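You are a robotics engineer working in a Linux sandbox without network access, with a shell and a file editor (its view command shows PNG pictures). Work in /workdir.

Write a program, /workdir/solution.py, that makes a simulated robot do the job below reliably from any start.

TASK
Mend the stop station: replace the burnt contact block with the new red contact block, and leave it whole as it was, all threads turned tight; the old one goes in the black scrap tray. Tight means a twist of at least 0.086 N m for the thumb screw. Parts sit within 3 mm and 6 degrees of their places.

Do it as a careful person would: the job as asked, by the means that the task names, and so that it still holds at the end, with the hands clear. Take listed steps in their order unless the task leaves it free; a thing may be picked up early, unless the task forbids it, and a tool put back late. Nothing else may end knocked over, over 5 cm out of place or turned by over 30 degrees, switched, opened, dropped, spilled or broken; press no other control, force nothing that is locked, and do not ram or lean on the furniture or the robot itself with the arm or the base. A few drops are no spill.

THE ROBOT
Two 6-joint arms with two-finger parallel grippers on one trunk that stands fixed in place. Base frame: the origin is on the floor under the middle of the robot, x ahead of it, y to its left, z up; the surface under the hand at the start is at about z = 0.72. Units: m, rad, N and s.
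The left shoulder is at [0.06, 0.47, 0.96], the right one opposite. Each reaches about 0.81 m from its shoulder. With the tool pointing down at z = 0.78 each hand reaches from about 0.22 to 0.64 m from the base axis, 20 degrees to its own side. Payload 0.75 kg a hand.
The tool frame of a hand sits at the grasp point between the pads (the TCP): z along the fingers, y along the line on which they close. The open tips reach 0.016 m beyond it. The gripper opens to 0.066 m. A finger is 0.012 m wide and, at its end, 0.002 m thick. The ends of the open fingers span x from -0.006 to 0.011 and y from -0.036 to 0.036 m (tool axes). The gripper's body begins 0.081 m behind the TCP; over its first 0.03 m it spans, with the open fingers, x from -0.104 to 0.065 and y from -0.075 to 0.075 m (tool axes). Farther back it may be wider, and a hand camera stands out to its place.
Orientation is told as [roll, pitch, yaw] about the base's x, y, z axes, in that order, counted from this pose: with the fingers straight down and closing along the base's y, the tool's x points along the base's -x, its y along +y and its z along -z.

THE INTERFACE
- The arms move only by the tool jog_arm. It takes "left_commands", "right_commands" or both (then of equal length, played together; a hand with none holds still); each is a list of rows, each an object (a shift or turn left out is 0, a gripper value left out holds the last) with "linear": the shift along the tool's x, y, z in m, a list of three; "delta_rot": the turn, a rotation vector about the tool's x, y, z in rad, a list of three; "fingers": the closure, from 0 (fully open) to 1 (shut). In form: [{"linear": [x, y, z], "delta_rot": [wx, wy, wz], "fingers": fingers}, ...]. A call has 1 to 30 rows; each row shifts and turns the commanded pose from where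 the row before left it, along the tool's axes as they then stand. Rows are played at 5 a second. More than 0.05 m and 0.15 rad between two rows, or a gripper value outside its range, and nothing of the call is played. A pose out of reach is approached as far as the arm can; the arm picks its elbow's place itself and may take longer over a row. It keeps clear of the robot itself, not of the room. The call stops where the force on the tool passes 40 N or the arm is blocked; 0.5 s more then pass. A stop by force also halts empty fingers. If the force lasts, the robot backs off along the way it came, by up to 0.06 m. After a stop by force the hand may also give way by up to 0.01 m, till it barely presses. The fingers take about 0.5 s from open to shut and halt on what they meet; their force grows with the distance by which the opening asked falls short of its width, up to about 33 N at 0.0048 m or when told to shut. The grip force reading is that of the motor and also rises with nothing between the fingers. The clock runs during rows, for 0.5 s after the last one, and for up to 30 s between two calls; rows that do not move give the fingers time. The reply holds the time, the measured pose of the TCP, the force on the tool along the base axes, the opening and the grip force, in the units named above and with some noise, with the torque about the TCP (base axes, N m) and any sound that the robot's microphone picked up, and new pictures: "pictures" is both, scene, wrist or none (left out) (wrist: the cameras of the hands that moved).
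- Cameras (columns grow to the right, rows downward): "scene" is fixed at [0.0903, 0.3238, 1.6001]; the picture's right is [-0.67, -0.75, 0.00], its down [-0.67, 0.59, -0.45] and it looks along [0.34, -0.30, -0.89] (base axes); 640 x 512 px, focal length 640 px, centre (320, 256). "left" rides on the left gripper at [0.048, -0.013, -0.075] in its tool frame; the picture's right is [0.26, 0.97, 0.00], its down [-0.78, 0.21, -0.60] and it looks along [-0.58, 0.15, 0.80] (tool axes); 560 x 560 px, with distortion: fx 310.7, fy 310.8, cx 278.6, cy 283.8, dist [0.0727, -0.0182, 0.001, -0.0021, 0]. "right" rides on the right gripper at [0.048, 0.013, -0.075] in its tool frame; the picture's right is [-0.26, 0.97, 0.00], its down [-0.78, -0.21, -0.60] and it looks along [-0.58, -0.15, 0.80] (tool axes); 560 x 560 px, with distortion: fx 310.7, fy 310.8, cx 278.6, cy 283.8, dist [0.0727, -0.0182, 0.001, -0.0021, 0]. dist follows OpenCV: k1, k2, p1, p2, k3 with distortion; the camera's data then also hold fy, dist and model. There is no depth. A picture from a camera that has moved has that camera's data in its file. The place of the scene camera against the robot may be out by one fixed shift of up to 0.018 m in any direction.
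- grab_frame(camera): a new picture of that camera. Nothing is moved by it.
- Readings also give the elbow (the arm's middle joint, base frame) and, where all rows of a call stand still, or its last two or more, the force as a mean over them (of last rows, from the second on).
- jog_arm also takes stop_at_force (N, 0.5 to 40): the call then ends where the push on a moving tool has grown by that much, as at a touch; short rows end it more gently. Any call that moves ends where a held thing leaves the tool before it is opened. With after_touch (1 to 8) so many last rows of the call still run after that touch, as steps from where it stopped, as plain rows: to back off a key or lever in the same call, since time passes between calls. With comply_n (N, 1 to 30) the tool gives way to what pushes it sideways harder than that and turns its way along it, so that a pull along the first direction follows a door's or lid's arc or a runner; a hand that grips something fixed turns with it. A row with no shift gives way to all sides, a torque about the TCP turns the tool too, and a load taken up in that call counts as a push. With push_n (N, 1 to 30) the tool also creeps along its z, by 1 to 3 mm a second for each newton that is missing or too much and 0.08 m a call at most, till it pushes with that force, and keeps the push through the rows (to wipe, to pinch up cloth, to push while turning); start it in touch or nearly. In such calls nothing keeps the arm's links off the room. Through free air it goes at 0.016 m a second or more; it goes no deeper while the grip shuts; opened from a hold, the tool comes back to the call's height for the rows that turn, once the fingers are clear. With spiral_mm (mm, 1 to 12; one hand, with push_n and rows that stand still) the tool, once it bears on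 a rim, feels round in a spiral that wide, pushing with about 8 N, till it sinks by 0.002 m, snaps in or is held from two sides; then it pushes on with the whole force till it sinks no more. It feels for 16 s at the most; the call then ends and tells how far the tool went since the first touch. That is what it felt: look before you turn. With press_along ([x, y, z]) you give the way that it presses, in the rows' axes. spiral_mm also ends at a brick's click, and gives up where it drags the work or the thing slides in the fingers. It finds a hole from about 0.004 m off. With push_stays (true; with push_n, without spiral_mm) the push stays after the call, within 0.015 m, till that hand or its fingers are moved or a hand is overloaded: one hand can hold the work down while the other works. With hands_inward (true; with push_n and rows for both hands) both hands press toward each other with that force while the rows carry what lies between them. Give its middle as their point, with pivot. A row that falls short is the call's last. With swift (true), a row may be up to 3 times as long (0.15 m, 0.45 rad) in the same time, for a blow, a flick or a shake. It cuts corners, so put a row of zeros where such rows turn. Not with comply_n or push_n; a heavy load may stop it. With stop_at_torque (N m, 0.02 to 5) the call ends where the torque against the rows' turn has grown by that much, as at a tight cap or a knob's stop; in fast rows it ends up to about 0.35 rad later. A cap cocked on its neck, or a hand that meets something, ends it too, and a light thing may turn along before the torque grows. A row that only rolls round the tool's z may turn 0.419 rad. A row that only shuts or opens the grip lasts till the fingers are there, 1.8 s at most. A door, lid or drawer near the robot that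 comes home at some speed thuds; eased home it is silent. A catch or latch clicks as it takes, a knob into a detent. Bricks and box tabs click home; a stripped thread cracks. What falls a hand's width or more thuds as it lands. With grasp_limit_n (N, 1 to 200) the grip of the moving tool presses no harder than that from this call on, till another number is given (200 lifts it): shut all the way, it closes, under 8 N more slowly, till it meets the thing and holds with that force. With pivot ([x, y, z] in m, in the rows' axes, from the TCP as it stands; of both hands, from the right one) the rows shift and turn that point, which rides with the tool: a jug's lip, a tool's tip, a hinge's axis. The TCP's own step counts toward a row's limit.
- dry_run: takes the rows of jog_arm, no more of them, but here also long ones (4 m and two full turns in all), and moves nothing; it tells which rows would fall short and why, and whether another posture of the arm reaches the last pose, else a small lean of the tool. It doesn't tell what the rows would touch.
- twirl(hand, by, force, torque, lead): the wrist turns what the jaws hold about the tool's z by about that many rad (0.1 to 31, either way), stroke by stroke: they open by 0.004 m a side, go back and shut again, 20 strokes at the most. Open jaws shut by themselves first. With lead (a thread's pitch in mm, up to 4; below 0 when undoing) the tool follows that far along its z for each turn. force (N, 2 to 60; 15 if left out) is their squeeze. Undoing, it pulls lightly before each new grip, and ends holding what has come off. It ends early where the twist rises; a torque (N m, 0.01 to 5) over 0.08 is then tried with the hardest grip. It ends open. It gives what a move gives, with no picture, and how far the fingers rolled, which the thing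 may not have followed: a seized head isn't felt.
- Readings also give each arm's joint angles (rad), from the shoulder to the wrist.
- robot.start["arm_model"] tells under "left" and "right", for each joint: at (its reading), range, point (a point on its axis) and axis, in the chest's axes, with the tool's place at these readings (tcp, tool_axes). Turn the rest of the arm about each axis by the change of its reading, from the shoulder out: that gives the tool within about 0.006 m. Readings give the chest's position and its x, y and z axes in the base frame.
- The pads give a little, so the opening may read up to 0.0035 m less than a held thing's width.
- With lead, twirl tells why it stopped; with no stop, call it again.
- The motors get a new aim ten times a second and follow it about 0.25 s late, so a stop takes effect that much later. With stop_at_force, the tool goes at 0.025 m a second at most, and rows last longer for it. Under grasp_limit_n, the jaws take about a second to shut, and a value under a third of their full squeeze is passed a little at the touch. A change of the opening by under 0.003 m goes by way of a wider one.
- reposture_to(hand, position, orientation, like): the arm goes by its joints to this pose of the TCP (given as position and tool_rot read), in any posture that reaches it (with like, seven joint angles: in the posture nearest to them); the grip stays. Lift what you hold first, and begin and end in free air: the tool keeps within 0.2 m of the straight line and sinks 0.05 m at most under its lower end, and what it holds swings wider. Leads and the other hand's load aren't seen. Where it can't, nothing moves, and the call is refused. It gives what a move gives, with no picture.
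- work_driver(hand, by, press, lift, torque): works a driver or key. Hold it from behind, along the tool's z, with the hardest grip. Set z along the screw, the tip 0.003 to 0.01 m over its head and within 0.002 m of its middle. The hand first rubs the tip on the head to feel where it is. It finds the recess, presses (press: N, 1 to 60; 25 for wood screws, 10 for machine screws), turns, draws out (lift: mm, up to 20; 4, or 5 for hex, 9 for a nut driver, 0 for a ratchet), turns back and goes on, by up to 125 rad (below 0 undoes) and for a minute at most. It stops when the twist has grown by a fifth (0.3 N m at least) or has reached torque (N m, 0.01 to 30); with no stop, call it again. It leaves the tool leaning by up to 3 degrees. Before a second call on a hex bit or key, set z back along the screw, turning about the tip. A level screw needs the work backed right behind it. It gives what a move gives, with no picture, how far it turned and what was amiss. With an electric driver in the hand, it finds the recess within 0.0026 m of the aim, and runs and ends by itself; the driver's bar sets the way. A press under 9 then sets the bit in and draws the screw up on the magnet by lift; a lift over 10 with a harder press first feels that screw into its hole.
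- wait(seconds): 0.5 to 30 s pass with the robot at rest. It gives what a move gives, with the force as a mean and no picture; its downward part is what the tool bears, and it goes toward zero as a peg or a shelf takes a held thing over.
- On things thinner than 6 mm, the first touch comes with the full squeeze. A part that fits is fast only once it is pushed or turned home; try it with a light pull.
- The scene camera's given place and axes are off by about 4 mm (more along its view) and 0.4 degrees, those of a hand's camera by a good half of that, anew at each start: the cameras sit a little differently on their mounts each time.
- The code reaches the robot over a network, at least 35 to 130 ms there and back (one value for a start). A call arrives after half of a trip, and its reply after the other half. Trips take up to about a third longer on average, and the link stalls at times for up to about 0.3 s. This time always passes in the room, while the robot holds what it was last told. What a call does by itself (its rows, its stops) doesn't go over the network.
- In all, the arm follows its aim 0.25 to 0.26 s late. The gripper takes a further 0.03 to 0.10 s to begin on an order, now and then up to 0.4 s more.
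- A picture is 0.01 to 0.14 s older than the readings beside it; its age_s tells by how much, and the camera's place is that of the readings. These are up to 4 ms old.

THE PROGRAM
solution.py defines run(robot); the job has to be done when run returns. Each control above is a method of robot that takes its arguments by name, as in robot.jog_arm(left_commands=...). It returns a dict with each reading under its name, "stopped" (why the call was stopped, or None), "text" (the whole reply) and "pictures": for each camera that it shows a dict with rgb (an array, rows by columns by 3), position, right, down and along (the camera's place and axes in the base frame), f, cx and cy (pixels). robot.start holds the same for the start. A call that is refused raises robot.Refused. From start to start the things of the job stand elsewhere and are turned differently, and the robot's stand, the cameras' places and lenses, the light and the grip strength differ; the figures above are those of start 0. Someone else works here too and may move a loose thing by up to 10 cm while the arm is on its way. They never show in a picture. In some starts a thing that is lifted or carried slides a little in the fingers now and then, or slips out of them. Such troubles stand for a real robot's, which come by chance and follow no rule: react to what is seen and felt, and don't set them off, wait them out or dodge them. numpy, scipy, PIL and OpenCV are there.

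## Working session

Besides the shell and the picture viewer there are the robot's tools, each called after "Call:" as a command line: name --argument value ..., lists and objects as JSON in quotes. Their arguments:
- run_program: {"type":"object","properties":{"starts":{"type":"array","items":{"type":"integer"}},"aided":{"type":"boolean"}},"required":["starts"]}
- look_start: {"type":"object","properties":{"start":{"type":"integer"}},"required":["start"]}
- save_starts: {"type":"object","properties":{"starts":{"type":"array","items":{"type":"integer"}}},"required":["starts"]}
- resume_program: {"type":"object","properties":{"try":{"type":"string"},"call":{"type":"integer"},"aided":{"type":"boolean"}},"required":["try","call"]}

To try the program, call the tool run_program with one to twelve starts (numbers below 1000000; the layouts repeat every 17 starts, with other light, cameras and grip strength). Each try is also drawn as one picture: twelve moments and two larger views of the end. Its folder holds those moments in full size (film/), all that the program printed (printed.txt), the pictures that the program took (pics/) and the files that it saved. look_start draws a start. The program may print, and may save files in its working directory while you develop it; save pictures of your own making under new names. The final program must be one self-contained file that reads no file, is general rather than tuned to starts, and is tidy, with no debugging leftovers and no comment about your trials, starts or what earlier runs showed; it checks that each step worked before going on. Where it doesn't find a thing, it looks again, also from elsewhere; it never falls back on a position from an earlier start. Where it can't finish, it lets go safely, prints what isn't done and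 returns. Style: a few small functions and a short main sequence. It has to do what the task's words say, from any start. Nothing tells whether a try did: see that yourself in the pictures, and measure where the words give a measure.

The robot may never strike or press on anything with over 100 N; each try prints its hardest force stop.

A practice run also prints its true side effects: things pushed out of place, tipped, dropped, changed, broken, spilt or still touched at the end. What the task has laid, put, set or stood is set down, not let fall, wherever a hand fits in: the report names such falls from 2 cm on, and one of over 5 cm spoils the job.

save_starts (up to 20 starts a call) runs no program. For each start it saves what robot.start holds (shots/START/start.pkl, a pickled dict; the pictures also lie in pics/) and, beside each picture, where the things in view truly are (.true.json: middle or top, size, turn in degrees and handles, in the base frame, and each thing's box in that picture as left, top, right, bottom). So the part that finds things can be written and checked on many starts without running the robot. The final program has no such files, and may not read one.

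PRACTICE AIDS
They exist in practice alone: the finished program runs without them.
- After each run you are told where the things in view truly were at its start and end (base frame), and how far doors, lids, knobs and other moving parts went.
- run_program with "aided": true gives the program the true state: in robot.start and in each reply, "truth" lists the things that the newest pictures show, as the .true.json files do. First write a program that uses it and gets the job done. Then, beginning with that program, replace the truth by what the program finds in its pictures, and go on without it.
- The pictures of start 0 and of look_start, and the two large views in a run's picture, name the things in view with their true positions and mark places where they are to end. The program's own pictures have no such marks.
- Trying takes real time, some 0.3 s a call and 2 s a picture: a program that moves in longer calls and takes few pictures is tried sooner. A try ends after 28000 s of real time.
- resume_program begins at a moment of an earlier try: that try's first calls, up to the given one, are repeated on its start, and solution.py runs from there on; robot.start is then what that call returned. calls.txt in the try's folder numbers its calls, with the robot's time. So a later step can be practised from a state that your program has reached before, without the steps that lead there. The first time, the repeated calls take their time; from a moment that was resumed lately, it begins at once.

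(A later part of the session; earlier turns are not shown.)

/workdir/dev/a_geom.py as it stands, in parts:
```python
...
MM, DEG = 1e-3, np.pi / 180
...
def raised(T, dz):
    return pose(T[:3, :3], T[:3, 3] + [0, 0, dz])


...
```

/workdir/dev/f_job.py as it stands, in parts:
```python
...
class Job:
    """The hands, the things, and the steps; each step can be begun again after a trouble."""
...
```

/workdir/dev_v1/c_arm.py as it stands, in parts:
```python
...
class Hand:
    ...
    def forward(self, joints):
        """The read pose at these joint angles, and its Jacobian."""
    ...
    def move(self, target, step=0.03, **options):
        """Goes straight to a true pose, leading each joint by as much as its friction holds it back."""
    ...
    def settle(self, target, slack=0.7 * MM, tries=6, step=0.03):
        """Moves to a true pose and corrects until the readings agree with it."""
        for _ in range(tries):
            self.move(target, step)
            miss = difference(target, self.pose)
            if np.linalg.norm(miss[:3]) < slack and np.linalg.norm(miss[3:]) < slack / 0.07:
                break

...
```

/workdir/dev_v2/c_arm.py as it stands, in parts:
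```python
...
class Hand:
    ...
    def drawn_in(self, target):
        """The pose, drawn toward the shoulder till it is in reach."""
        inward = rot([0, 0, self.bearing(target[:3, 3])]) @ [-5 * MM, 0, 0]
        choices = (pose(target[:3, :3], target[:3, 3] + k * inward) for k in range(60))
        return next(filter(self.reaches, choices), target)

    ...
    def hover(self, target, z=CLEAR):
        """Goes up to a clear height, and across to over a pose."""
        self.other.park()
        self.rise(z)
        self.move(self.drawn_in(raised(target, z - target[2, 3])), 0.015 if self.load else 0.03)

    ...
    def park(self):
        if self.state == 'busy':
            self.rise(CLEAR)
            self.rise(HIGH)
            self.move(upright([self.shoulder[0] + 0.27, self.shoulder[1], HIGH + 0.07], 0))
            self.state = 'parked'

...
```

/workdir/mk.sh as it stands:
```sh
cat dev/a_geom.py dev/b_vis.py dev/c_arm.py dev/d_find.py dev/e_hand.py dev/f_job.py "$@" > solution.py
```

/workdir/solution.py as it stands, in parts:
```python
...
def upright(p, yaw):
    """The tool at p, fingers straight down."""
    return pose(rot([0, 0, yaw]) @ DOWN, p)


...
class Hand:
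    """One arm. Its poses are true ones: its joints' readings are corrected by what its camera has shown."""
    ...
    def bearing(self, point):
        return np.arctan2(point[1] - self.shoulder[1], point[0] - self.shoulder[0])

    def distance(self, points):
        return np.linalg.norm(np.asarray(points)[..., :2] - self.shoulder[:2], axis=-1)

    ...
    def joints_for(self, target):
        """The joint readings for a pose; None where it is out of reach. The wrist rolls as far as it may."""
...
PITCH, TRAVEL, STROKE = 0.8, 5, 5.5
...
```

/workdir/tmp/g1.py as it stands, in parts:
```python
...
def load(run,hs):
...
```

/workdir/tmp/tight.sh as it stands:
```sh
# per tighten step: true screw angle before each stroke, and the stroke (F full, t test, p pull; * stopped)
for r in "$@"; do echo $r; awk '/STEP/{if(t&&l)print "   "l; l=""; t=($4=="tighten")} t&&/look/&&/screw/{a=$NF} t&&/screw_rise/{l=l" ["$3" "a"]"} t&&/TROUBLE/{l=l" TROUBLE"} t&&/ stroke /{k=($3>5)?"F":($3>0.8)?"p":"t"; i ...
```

Call:
run_program --starts '[1015,1019,1021,1023,1024,1032,1038,1040]' --aided true

```text
start 1015: the program ran to its end; ended at 1626 s after 853 calls; force stops 0; side effects: none; picture: runs/057_start1015/film.png
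truly, at the start (base frame, m): stop station base middle [0.394, 0.137, 0.741], turned -107.0 degrees; stop station lid middle [0.391, 0.129, 0.764], turned -107.0 degrees; red contact block middle [0.36, -0.038, 0.735], turned 74.0 degrees; red button head middle [0.406, 0.177, 0.789], turned -107.0 degrees; green button head middle [0.391, 0.129, 0.784], turned -107.0 degrees; blue button head middle [0.376, 0.081, 0.784], turned -107.0 degrees; thumb screw middle [0.395, 0.227, 0.762], turned -107.0 degrees; thumb screw middle [0.444, 0.212, 0.762], turned -107.0 degrees; thumb screw middle [0.338, 0.046, 0.762], turned -107.0 degrees; thumb screw middle [0.388, 0.03, 0.762], turned -107.0 degrees; black scrap tray top [0.461, -0.104, 0.724], turned -112.0 degrees; screw stand middle [0.42, 0.295, 0.744], turned -90.0 degrees; circuit board middle [0.58, 0.23, 0.729], turned -86.0 degrees; black scrap tray middle [0.461, -0.104, 0.732], turned -112.0 degrees; test button middle [0.592, 0.06, 0.772], slid to -0.0 (shut 0.0, open 0.004); battery pack middle [0.62, 0.35, 0.731], turned -80.0 degrees
truly, at the end (base frame, m): stop station base middle [0.396, 0.136, 0.741], turned -107.0 degrees; stop station lid middle [0.394, 0.127, 0.764], turned -107.0 degrees; red button head middle [0.409, 0.175, 0.789], turned -107.0 degrees; green button head middle [0.394, 0.127, 0.784], turned -107.0 degrees; blue button head middle [0.379, 0.079, 0.784], turned -107.0 degrees; thumb screw middle [0.397, 0.225, 0.762], turned -152.0 degrees; thumb screw middle [0.446, 0.21, 0.762], turned -144.0 degrees; thumb screw middle [0.341, 0.044, 0.762], turned -144.0 degrees; thumb screw middle [0.39, 0.029, 0.762], turned 178.0 degrees; burnt contact block middle [0.463, -0.101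, 0.739], turned 132.0 degrees; black scrap tray top [0.461, -0.104, 0.724], turned -112.0 degrees; screw stand middle [0.42, 0.295, 0.744], turned -90.0 degrees; battery pack middle [0.62, 0.35, 0.731], turned -80.0 degrees
truly, parts that move: test button slides from 0 (shut) to 4 (open) mm: -0 at the start, -0 to -0 on the way, -0 at the end; flash button slides from 0 (shut) to 4 (open) mm: -0 at the start, -0 to -0 on the way, -0 at the end; tester lid clamp turns from 0 (shut) to 90 (open) degrees: 90 at the start, 90 to 90 on the way, 90 at the end; tester lid turns from 0 (shut) to 100 (open) degrees: -0 at the start, -0 to -0 on the way, -0 at the end; sprung pin bed slides from 0 (shut) to 1 (open) mm: -0 at the start, -0 to -0 on the way, -0 at the end
Done.

start 1019: the program ran to its end; ended at 1888 s after 983 calls; force stops 0; side effects: none; picture: runs/057_start1019/film.png
truly, at the start (base frame, m): stop station base middle [0.407, 0.041, 0.741], turned -97.0 degrees; stop station lid middle [0.406, 0.032, 0.764], turned -97.0 degrees; red contact block middle [0.319, -0.095, 0.735], turned -65.0 degrees; red button head middle [0.412, 0.081, 0.789], turned -97.0 degrees; green button head middle [0.406, 0.032, 0.784], turned -97.0 degrees; blue button head middle [0.399, -0.018, 0.784], turned -97.0 degrees; thumb screw middle [0.392, 0.129, 0.762], turned -97.0 degrees; thumb screw middle [0.444, 0.123, 0.762], turned -97.0 degrees; thumb screw middle [0.368, -0.059, 0.762], turned -97.0 degrees; thumb screw middle [0.419, -0.066, 0.762], turned -97.0 degrees; black scrap tray top [0.406, -0.185, 0.724], turned -97.0 degrees; black scrap tray middle [0.406, -0.185, 0.732], turned -97.0 degrees; tester lid clamp middle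 [0.671, -0.218, 0.817], turned to 90.0 degrees (shut 0.0, open 90.0); screw stand middle [0.42, 0.195, 0.744], turned -90.0 degrees; flash button middle [0.592, -0.09, 0.772], slid to -0.0 (shut 0.0, open 0.004); test button middle [0.592, -0.04, 0.772], slid to -0.0 (shut 0.0, open 0.004)
truly, at the end (base frame, m): stop station base middle [0.392, 0.038, 0.741], turned -101.0 degrees; stop station lid middle [0.391, 0.03, 0.764], turned -101.0 degrees; red button head middle [0.4, 0.079, 0.789], turned -101.0 degrees; green button head middle [0.391, 0.03, 0.784], turned -101.0 degrees; blue button head middle [0.381, -0.02, 0.784], turned -101.0 degrees; thumb screw middle [0.383, 0.128, 0.762], turned -146.0 degrees; thumb screw middle [0.434, 0.118, 0.762], turned -144.0 degrees; thumb screw middle [0.347, -0.059, 0.762], turned -133.0 degrees; thumb screw middle [0.398, -0.069, 0.762], turned -135.0 degrees; burnt contact block middle [0.408, -0.183, 0.739], turned 130.0 degrees; black scrap tray top [0.407, -0.185, 0.724], turned -97.0 degrees; small white cup middle [0.58, 0.35, 0.759], turned -90.0 degrees; screw stand middle [0.42, 0.195, 0.744], turned -90.0 degrees; black scrap tray middle [0.407, -0.185, 0.732], turned -97.0 degrees
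truly, parts that move: tester lid clamp turns from 0 (shut) to 90 (open) degrees: 90 at the start, 90 to 90 on the way, 90 at the end; flash button slides from 0 (shut) to 4 (open) mm: -0 at the start, -0 to -0 on the way, -0 at the end; test button slides from 0 (shut) to 4 (open) mm: -0 at the start, -0 to -0 on the way, -0 at the end; tester lid turns from 0 (shut) to 100 (open) degrees: -0 at the start, -0 to -0 on the way, -0 at the end
Trouble: the left hand was stopped in row 6 (left hand): the held thing left the tool; the commanded pose is now the measured one
Trouble: the left hand was stopped in row 6 (left hand): the held thing left the tool; the commanded pose is now the measured one
Done.

start 1021: the program ran to its end; ended at 1742 s after 927 calls; force stops 0; side effects: none; picture: runs/057_start1021/film.png
truly, at the start (base frame, m): stop station base middle [0.351, 0.075, 0.741], turned -73.0 degrees; stop station lid middle [0.353, 0.066, 0.764], turned -73.0 degrees; red contact block middle [0.461, 0.065, 0.735], turned -133.0 degrees; red button head middle [0.339, 0.114, 0.789], turned -73.0 degrees; green button head middle [0.353, 0.066, 0.784], turned -73.0 degrees; blue button head middle [0.368, 0.018, 0.784], turned -73.0 degrees; thumb screw middle [0.301, 0.15, 0.762], turned -73.0 degrees; thumb screw middle [0.351, 0.165, 0.762], turned -73.0 degrees; thumb screw middle [0.355, -0.032, 0.762], turned -73.0 degrees; thumb screw middle [0.405, -0.017, 0.762], turned -73.0 degrees; black scrap tray top [0.41, -0.149, 0.724], turned -157.0 degrees; screw stand middle [0.42, 0.245, 0.744], turned -90.0 degrees; black scrap tray middle [0.41, -0.149, 0.732], turned -157.0 degrees; circuit board middle [0.58, 0.18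, 0.729], turned -86.0 degrees; test button middle [0.592, 0.01, 0.772], slid to -0.0 (shut 0.0, open 0.004); flash button middle [0.592, -0.04, 0.772], slid to -0.0 (shut 0.0, open 0.004)
truly, at the end (base frame, m): stop station base middle [0.338, 0.071, 0.741], turned -79.0 degrees; stop station lid middle [0.34, 0.062, 0.764], turned -79.0 degrees; red button head middle [0.331, 0.111, 0.789], turned -79.0 degrees; green button head middle [0.34, 0.062, 0.784], turned -79.0 degrees; blue button head middle [0.349, 0.013, 0.784], turned -79.0 degrees; thumb screw middle [0.296, 0.151, 0.762], turned -135.0 degrees; thumb screw middle [0.348, 0.16, 0.762], turned -126.0 degrees; thumb screw middle [0.332, -0.036, 0.762], turned -112.0 degrees; thumb screw middle [0.383, -0.026, 0.762], turned -106.0 degrees; burnt contact block middle [0.412, -0.147, 0.739], turned 133.0 degrees; black scrap tray top [0.411, -0.148, 0.724], turned -157.0 degrees; screw stand middle [0.42, 0.245, 0.744], turned -90.0 degrees; small white cup middle [0.58, 0.4, 0.759], turned -90.0 degrees
truly, parts that move: test button slides from 0 (shut) to 4 (open) mm: -0 at the start, -0 to -0 on the way, -0 at the end; flash button slides from 0 (shut) to 4 (open) mm: -0 at the start, -0 to -0 on the way, -0 at the end; tester lid clamp turns from 0 (shut) to 90 (open) degrees: 90 at the start, 90 to 90 on the way, 90 at the end; tester lid turns from 0 (shut) to 100 (open) degrees: -0 at the start, -0 to -0 on the way, -0 at the end; sprung pin bed slides from 0 (shut) to 1 (open) mm: -0 at the start, -0 to -0 on the way, -0 at the end
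Done.

start 1023: the program ran to its end; ended at 1565 s after 754 calls; force stops 0; side effects: none; picture: runs/057_start1023/film.png
truly, at the start (base frame, m): stop station base middle [0.457, 0.13, 0.741], turned -63.0 degrees; stop station lid middle [0.461, 0.122, 0.764], turned -63.0 degrees; red contact block middle [0.332, 0.207, 0.735], turned -136.0 degrees; red button head middle [0.439, 0.167, 0.789], turned -63.0 degrees; green button head middle [0.461, 0.122, 0.784], turned -63.0 degrees; blue button head middle [0.484, 0.078, 0.784], turned -63.0 degrees; thumb screw middle [0.395, 0.195, 0.762], turned -63.0 degrees; thumb screw middle [0.442, 0.219, 0.762], turned -63.0 degrees; thumb screw middle [0.481, 0.026, 0.762], turned -63.0 degrees; thumb screw middle [0.527, 0.049, 0.762], turned -63.0 degrees; black scrap tray top [0.498, -0.066, 0.724], turned -101.0 degrees; screw stand middle [0.47, 0.295, 0.744], turned -90.0 degrees; black scrap tray middle [0.498, -0.066, 0.732], turned -101.0 degrees; flash button middle [0.642, 0.01, 0.772], slid to -0.0 (shut 0.0, open 0.004); test button middle [0.642, 0.06, 0.772], slid to -0.0 (shut 0.0, open 0.004); circuit board middle [0.63, 0.23, 0.729], turned -86.0 degrees
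truly, at the end (base frame, m): stop station base middle [0.417, 0.156, 0.741], turned -75.0 degrees; stop station lid middle [0.42, 0.148, 0.764], turned -75.0 degrees; red button head middle [0.407, 0.196, 0.789], turned -75.0 degrees; green button head middle [0.42, 0.148, 0.784], turned -75.0 degrees; blue button head middle [0.433, 0.099, 0.784], turned -75.0 degrees; thumb screw middle [0.369, 0.232, 0.762], turned -118.0 degrees; thumb screw middle [0.419, 0.246, 0.762], turned -104.0 degrees; thumb screw middle [0.42, 0.049, 0.767], turned -81.0 degrees; thumb screw middle [0.47, 0.063, 0.767], turned -79.0 degrees; burnt contact block middle [0.499, -0.066, 0.739], turned 133.0 degrees; black scrap tray top [0.501, -0.064, 0.724], turned -100.0 degrees; screw stand middle [0.47, 0.295, 0.744], turned -90.0 degrees
truly, parts that move: flash button slides from 0 (shut) to 4 (open) mm: -0 at the start, -0 to -0 on the way, -0 at the end; test button slides from 0 (shut) to 4 (open) mm: -0 at the start, -0 to -0 on the way, -0 at the end; tester lid clamp turns from 0 (shut) to 90 (open) degrees: 90 at the start, 90 to 90 on the way, 90 at the end; tester lid turns from 0 (shut) to 100 (open) degrees: -0 at the start, -0 to -0 on the way, -0 at the end; sprung pin bed slides from 0 (shut) to 1 (open) mm: -0 at the start, -0 to -0 on the way, -0 at the end
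Trouble: the left hand fell short of [0.418 0.031 0.845]
Trouble: the left hand fell short of [0.418 0.031 0.845]
Trouble: the left hand fell short of [0.466 0.064 0.845]
Trouble: the left hand fell short of [0.471 0.061 0.894]
Trouble: the left hand fell short of [0.466 0.064 0.845]
Trouble: the left hand fell short of [0.472 0.061 0.896]
Trouble: the left hand fell short of [0.465 0.064 0.845]
Trouble: the left hand fell short of [0.466 0.064 0.845]
Not done: tighten a screw; tighten a screw; slide the station back

start 1024: the program ran to its end; ended at 1972 s after 975 calls; force stops 0; side effects: none; picture: runs/057_start1024/film.png
truly, at the start (base frame, m): stop station base middle [0.351, -0.022, 0.741], turned -138.0 degrees; stop station lid middle [0.344, -0.028, 0.764], turned -138.0 degrees; red contact block middle [0.406, 0.117, 0.735], turned 100.0 degrees; red button head middle [0.381, 0.006, 0.789], turned -138.0 degrees; green button head middle [0.344, -0.028, 0.784], turned -138.0 degrees; blue button head middle [0.307, -0.061, 0.784], turned -138.0 degrees; thumb screw middle [0.397, 0.055, 0.762], turned -138.0 degrees; thumb screw middle [0.432, 0.017, 0.762], turned -138.0 degrees; thumb screw middle [0.256, -0.072, 0.762], turned -138.0 degrees; thumb screw middle [0.291, -0.111, 0.762], turned -138.0 degrees; black scrap tray top [0.343, -0.195, 0.724], turned -81.0 degrees; tester lid clamp middle [0.621, -0.218, 0.817], turned to 90.0 degrees (shut 0.0, open 90.0); black scrap tray middle [0.343, -0.195, 0.732], turned -81.0 degrees; flash button middle [0.542, -0.09, 0.772], slid to -0.0 (shut 0.0, open 0.004); screw stand middle [0.37, 0.195, 0.744], turned -90.0 degrees; test button middle [0.542, -0.04,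 0.772], slid to -0.0 (shut 0.0, open 0.004)
truly, at the end (base frame, m): stop station base middle [0.338, -0.009, 0.741], turned -132.0 degrees; stop station lid middle [0.332, -0.016, 0.764], turned -132.0 degrees; red button head middle [0.365, 0.021, 0.789], turned -132.0 degrees; green button head middle [0.332, -0.016, 0.784], turned -132.0 degrees; blue button head middle [0.298, -0.054, 0.784], turned -132.0 degrees; thumb screw middle [0.376, 0.072, 0.762], turned -171.0 degrees; thumb screw middle [0.414, 0.037, 0.762], turned -170.0 degrees; thumb screw middle [0.249, -0.069, 0.762], turned -172.0 degrees; thumb screw middle [0.288, -0.104, 0.762], turned -171.0 degrees; burnt contact block middle [0.344, -0.195, 0.739], turned -47.0 degrees; black scrap tray top [0.343, -0.195, 0.724], turned -81.0 degrees; screw stand middle [0.37, 0.195, 0.744], turned -90.0 degrees; black scrap tray middle [0.343, -0.195, 0.732], turned -81.0 degrees
truly, parts that move: tester lid clamp turns from 0 (shut) to 90 (open) degrees: 90 at the start, 90 to 90 on the way, 90 at the end; flash button slides from 0 (shut) to 4 (open) mm: -0 at the start, -0 to -0 on the way, -0 at the end; test button slides from 0 (shut) to 4 (open) mm: -0 at the start, -0 to -0 on the way, -0 at the end; tester lid turns from 0 (shut) to 100 (open) degrees: -0 at the start, -0 to -0 on the way, -0 at the end; sprung pin bed slides from 0 (shut) to 1 (open) mm: -0 at the start, -0 to -0 on the way, -0 at the end
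Trouble: the lid is not where it was
Done.

start 1032: the program ran to its end; ended at 1581 s after 818 calls; force stops 0; side effects: none; picture: runs/057_start1032/film.png
truly, at the start (base frame, m): stop station base middle [0.394, 0.137, 0.741], turned -107.0 degrees; stop station lid middle [0.391, 0.129, 0.764], turned -107.0 degrees; red contact block middle [0.36, -0.038, 0.735], turned 74.0 degrees; red button head middle [0.406, 0.177, 0.789], turned -107.0 degrees; green button head middle [0.391, 0.129, 0.784], turned -107.0 degrees; blue button head middle [0.376, 0.081, 0.784], turned -107.0 degrees; thumb screw middle [0.395, 0.227, 0.762], turned -107.0 degrees; thumb screw middle [0.444, 0.212, 0.762], turned -107.0 degrees; thumb screw middle [0.338, 0.046, 0.762], turned -107.0 degrees; thumb screw middle [0.388, 0.03, 0.762], turned -107.0 degrees; black scrap tray top [0.461, -0.104, 0.724], turned -112.0 degrees; screw stand middle [0.42, 0.295, 0.744], turned -90.0 degrees; circuit board middle [0.58, 0.23, 0.729], turned -86.0 degrees; test button middle [0.592, 0.06, 0.772], slid to -0.0 (shut 0.0, open 0.004); flash button middle [0.592, 0.01, 0.772], slid to -0.0 (shut 0.0, open 0.004); battery pack middle [0.62, 0.35, 0.731], turned -80.0 degrees
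truly, at the end (base frame, m): stop station base middle [0.388, 0.149, 0.741], turned -110.0 degrees; stop station lid middle [0.385, 0.141, 0.764], turned -110.0 degrees; red button head middle [0.401, 0.188, 0.789], turned -110.0 degrees; green button head middle [0.385, 0.141, 0.784], turned -110.0 degrees; blue button head middle [0.368, 0.094, 0.784], turned -110.0 degrees; thumb screw middle [0.392, 0.239, 0.762], turned -153.0 degrees; thumb screw middle [0.441, 0.222, 0.762], turned -155.0 degrees; thumb screw middle [0.328, 0.06, 0.762], turned -171.0 degrees; thumb screw middle [0.377, 0.042, 0.762], turned -153.0 degrees; burnt contact block middle [0.462, -0.103, 0.739], turned 132.0 degrees; black scrap tray top [0.461, -0.104, 0.724], turned -112.0 degrees; screw stand middle [0.42, 0.295, 0.744], turned -90.0 degrees; small white cup middle [0.58, 0.45, 0.759], turned -90.0 degrees; battery pack middle [0.62, 0.35, 0.731], turned -80.0 degrees
truly, parts that move: test button slides from 0 (shut) to 4 (open) mm: -0 at the start, -0 to -0 on the way, -0 at the end; flash button slides from 0 (shut) to 4 (open) mm: -0 at the start, -0 to -0 on the way, -0 at the end; tester lid clamp turns from 0 (shut) to 90 (open) degrees: 90 at the start, 90 to 90 on the way, 90 at the end; tester lid turns from 0 (shut) to 100 (open) degrees: -0 at the start, -0 to -0 on the way, -0 at the end; sprung pin bed slides from 0 (shut) to 1 (open) mm: -0 at the start, -0 to -0 on the way, -0 at the end
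Done.

start 1038: the program ran to its end; ended at 1755 s after 929 calls; force stops 0; side effects: none; picture: runs/057_start1038/film.png
truly, at the start (base frame, m): stop station base middle [0.351, 0.075, 0.741], turned -73.0 degrees; stop station lid middle [0.353, 0.066, 0.764], turned -73.0 degrees; red contact block middle [0.461, 0.065, 0.735], turned -133.0 degrees; red button head middle [0.339, 0.114, 0.789], turned -73.0 degrees; green button head middle [0.353, 0.066, 0.784], turned -73.0 degrees; blue button head middle [0.368, 0.018, 0.784], turned -73.0 degrees; thumb screw middle [0.301, 0.15, 0.762], turned -73.0 degrees; thumb screw middle [0.351, 0.165, 0.762], turned -73.0 degrees; thumb screw middle [0.355, -0.032, 0.762], turned -73.0 degrees; thumb screw middle [0.405, -0.018, 0.762], turned -73.0 degrees; black scrap tray top [0.41, -0.149, 0.724], turned -157.0 degrees; black scrap tray middle [0.41, -0.149, 0.732], turned -157.0 degrees; screw stand middle [0.42, 0.245, 0.744], turned -90.0 degrees; flash button middle [0.592, -0.04, 0.772], slid to -0.0 (shut 0.0, open 0.004); tester lid clamp middle [0.671, -0.168, 0.817], turned to 90.0 degrees (shut 0.0, open 90.0); test button middle [0.592, 0.01, 0.772], slid to -0.0 (shut 0.0, open 0.004)
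truly, at the end (base frame, m): stop station base middle [0.349, 0.075, 0.741], turned -73.0 degrees; stop station lid middle [0.352, 0.067, 0.764], turned -73.0 degrees; red button head middle [0.337, 0.114, 0.789], turned -73.0 degrees; green button head middle [0.352, 0.067, 0.784], turned -73.0 degrees; blue button head middle [0.367, 0.019, 0.784], turned -73.0 degrees; thumb screw middle [0.298, 0.15, 0.762], turned -119.0 degrees; thumb screw middle [0.348, 0.165, 0.762], turned -120.0 degrees; thumb screw middle [0.355, -0.032, 0.762], turned 162.0 degrees; thumb screw middle [0.405, -0.016, 0.762], turned -100.0 degrees; burnt contact block middle [0.412, -0.147, 0.739], turned 133.0 degrees; black scrap tray top [0.411, -0.148, 0.724], turned -157.0 degrees; screw stand middle [0.42, 0.245, 0.744], turned -90.0 degrees; small white cup middle [0.58, 0.4, 0.759], turned -90.0 degrees
truly, parts that move: flash button slides from 0 (shut) to 4 (open) mm: -0 at the start, -0 to -0 on the way, -0 at the end; tester lid clamp turns from 0 (shut) to 90 (open) degrees: 90 at the start, 90 to 90 on the way, 90 at the end; test button slides from 0 (shut) to 4 (open) mm: -0 at the start, -0 to -0 on the way, -0 at the end; tester lid turns from 0 (shut) to 100 (open) degrees: -0 at the start, -0 to -0 on the way, -0 at the end; sprung pin bed slides from 0 (shut) to 1 (open) mm: -0 at the start, -0 to -0 on the way, -0 at the end
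Done.

start 1040: the program ran to its end; ended at 1730 s after 912 calls; force stops 0; side effects: none; picture: runs/057_start1040/film.png
truly, at the start (base frame, m): stop station base middle [0.457, 0.13, 0.741], turned -63.0 degrees; stop station lid middle [0.461, 0.122, 0.764], turned -63.0 degrees; red contact block middle [0.332, 0.207, 0.735], turned -136.0 degrees; red button head middle [0.439, 0.167, 0.789], turned -63.0 degrees; green button head middle [0.461, 0.122, 0.784], turned -63.0 degrees; blue button head middle [0.484, 0.078, 0.784], turned -63.0 degrees; thumb screw middle [0.395, 0.195, 0.762], turned -63.0 degrees; thumb screw middle [0.442, 0.219, 0.762], turned -63.0 degrees; thumb screw middle [0.481, 0.026, 0.762], turned -63.0 degrees; thumb screw middle [0.527, 0.049, 0.762], turned -63.0 degrees; black scrap tray top [0.498, -0.066, 0.724], turned -101.0 degrees; screw stand middle [0.47, 0.295, 0.744], turned -90.0 degrees; black scrap tray middle [0.498, -0.066, 0.732], turned -101.0 degrees; circuit board middle [0.63, 0.23, 0.729], turned -86.0 degrees; flash button middle [0.642, 0.01, 0.772], slid to -0.0 (shut 0.0, open 0.004); small white cup middle [0.63, 0.45, 0.759], turned -90.0 degrees
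truly, at the end (base frame, m): stop station base middle [0.457, 0.13, 0.741], turned -64.0 degrees; stop station lid middle [0.461, 0.122, 0.764], turned -64.0 degrees; red button head middle [0.439, 0.167, 0.789], turned -64.0 degrees; green button head middle [0.461, 0.122, 0.784], turned -64.0 degrees; blue button head middle [0.483, 0.077, 0.784], turned -64.0 degrees; thumb screw middle [0.395, 0.195, 0.762], turned -109.0 degrees; thumb screw middle [0.442, 0.219, 0.762], turned -105.0 degrees; thumb screw middle [0.48, 0.025, 0.762], turned -107.0 degrees; thumb screw middle [0.526, 0.048, 0.762], turned -105.0 degrees; burnt contact block middle [0.496, -0.069, 0.739], turned 133.0 degrees; black scrap tray top [0.499, -0.066, 0.724], turned -101.0 degrees; screw stand middle [0.47, 0.295, 0.744], turned -90.0 degrees; small white cup middle [0.63, 0.45, 0.759], turned -90.0 degrees
truly, parts that move: flash button slides from 0 (shut) to 4 (open) mm: -0 at the start, -0 to -0 on the way, -0 at the end; test button slides from 0 (shut) to 4 (open) mm: -0 at the start, -0 to -0 on the way, -0 at the end; tester lid clamp turns from 0 (shut) to 90 (open) degrees: 90 at the start, 90 to 90 on the way, 90 at the end; tester lid turns from 0 (shut) to 100 (open) degrees: -0 at the start, -0 to -0 on the way, -0 at the end; sprung pin bed slides from 0 (shut) to 1 (open) mm: -0 at the start, -0 to -0 on the way, -0 at the end
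Trouble: the left hand was stopped in row 3 (left hand): the held thing left the tool; the commanded pose is now the measured one
Done.
```

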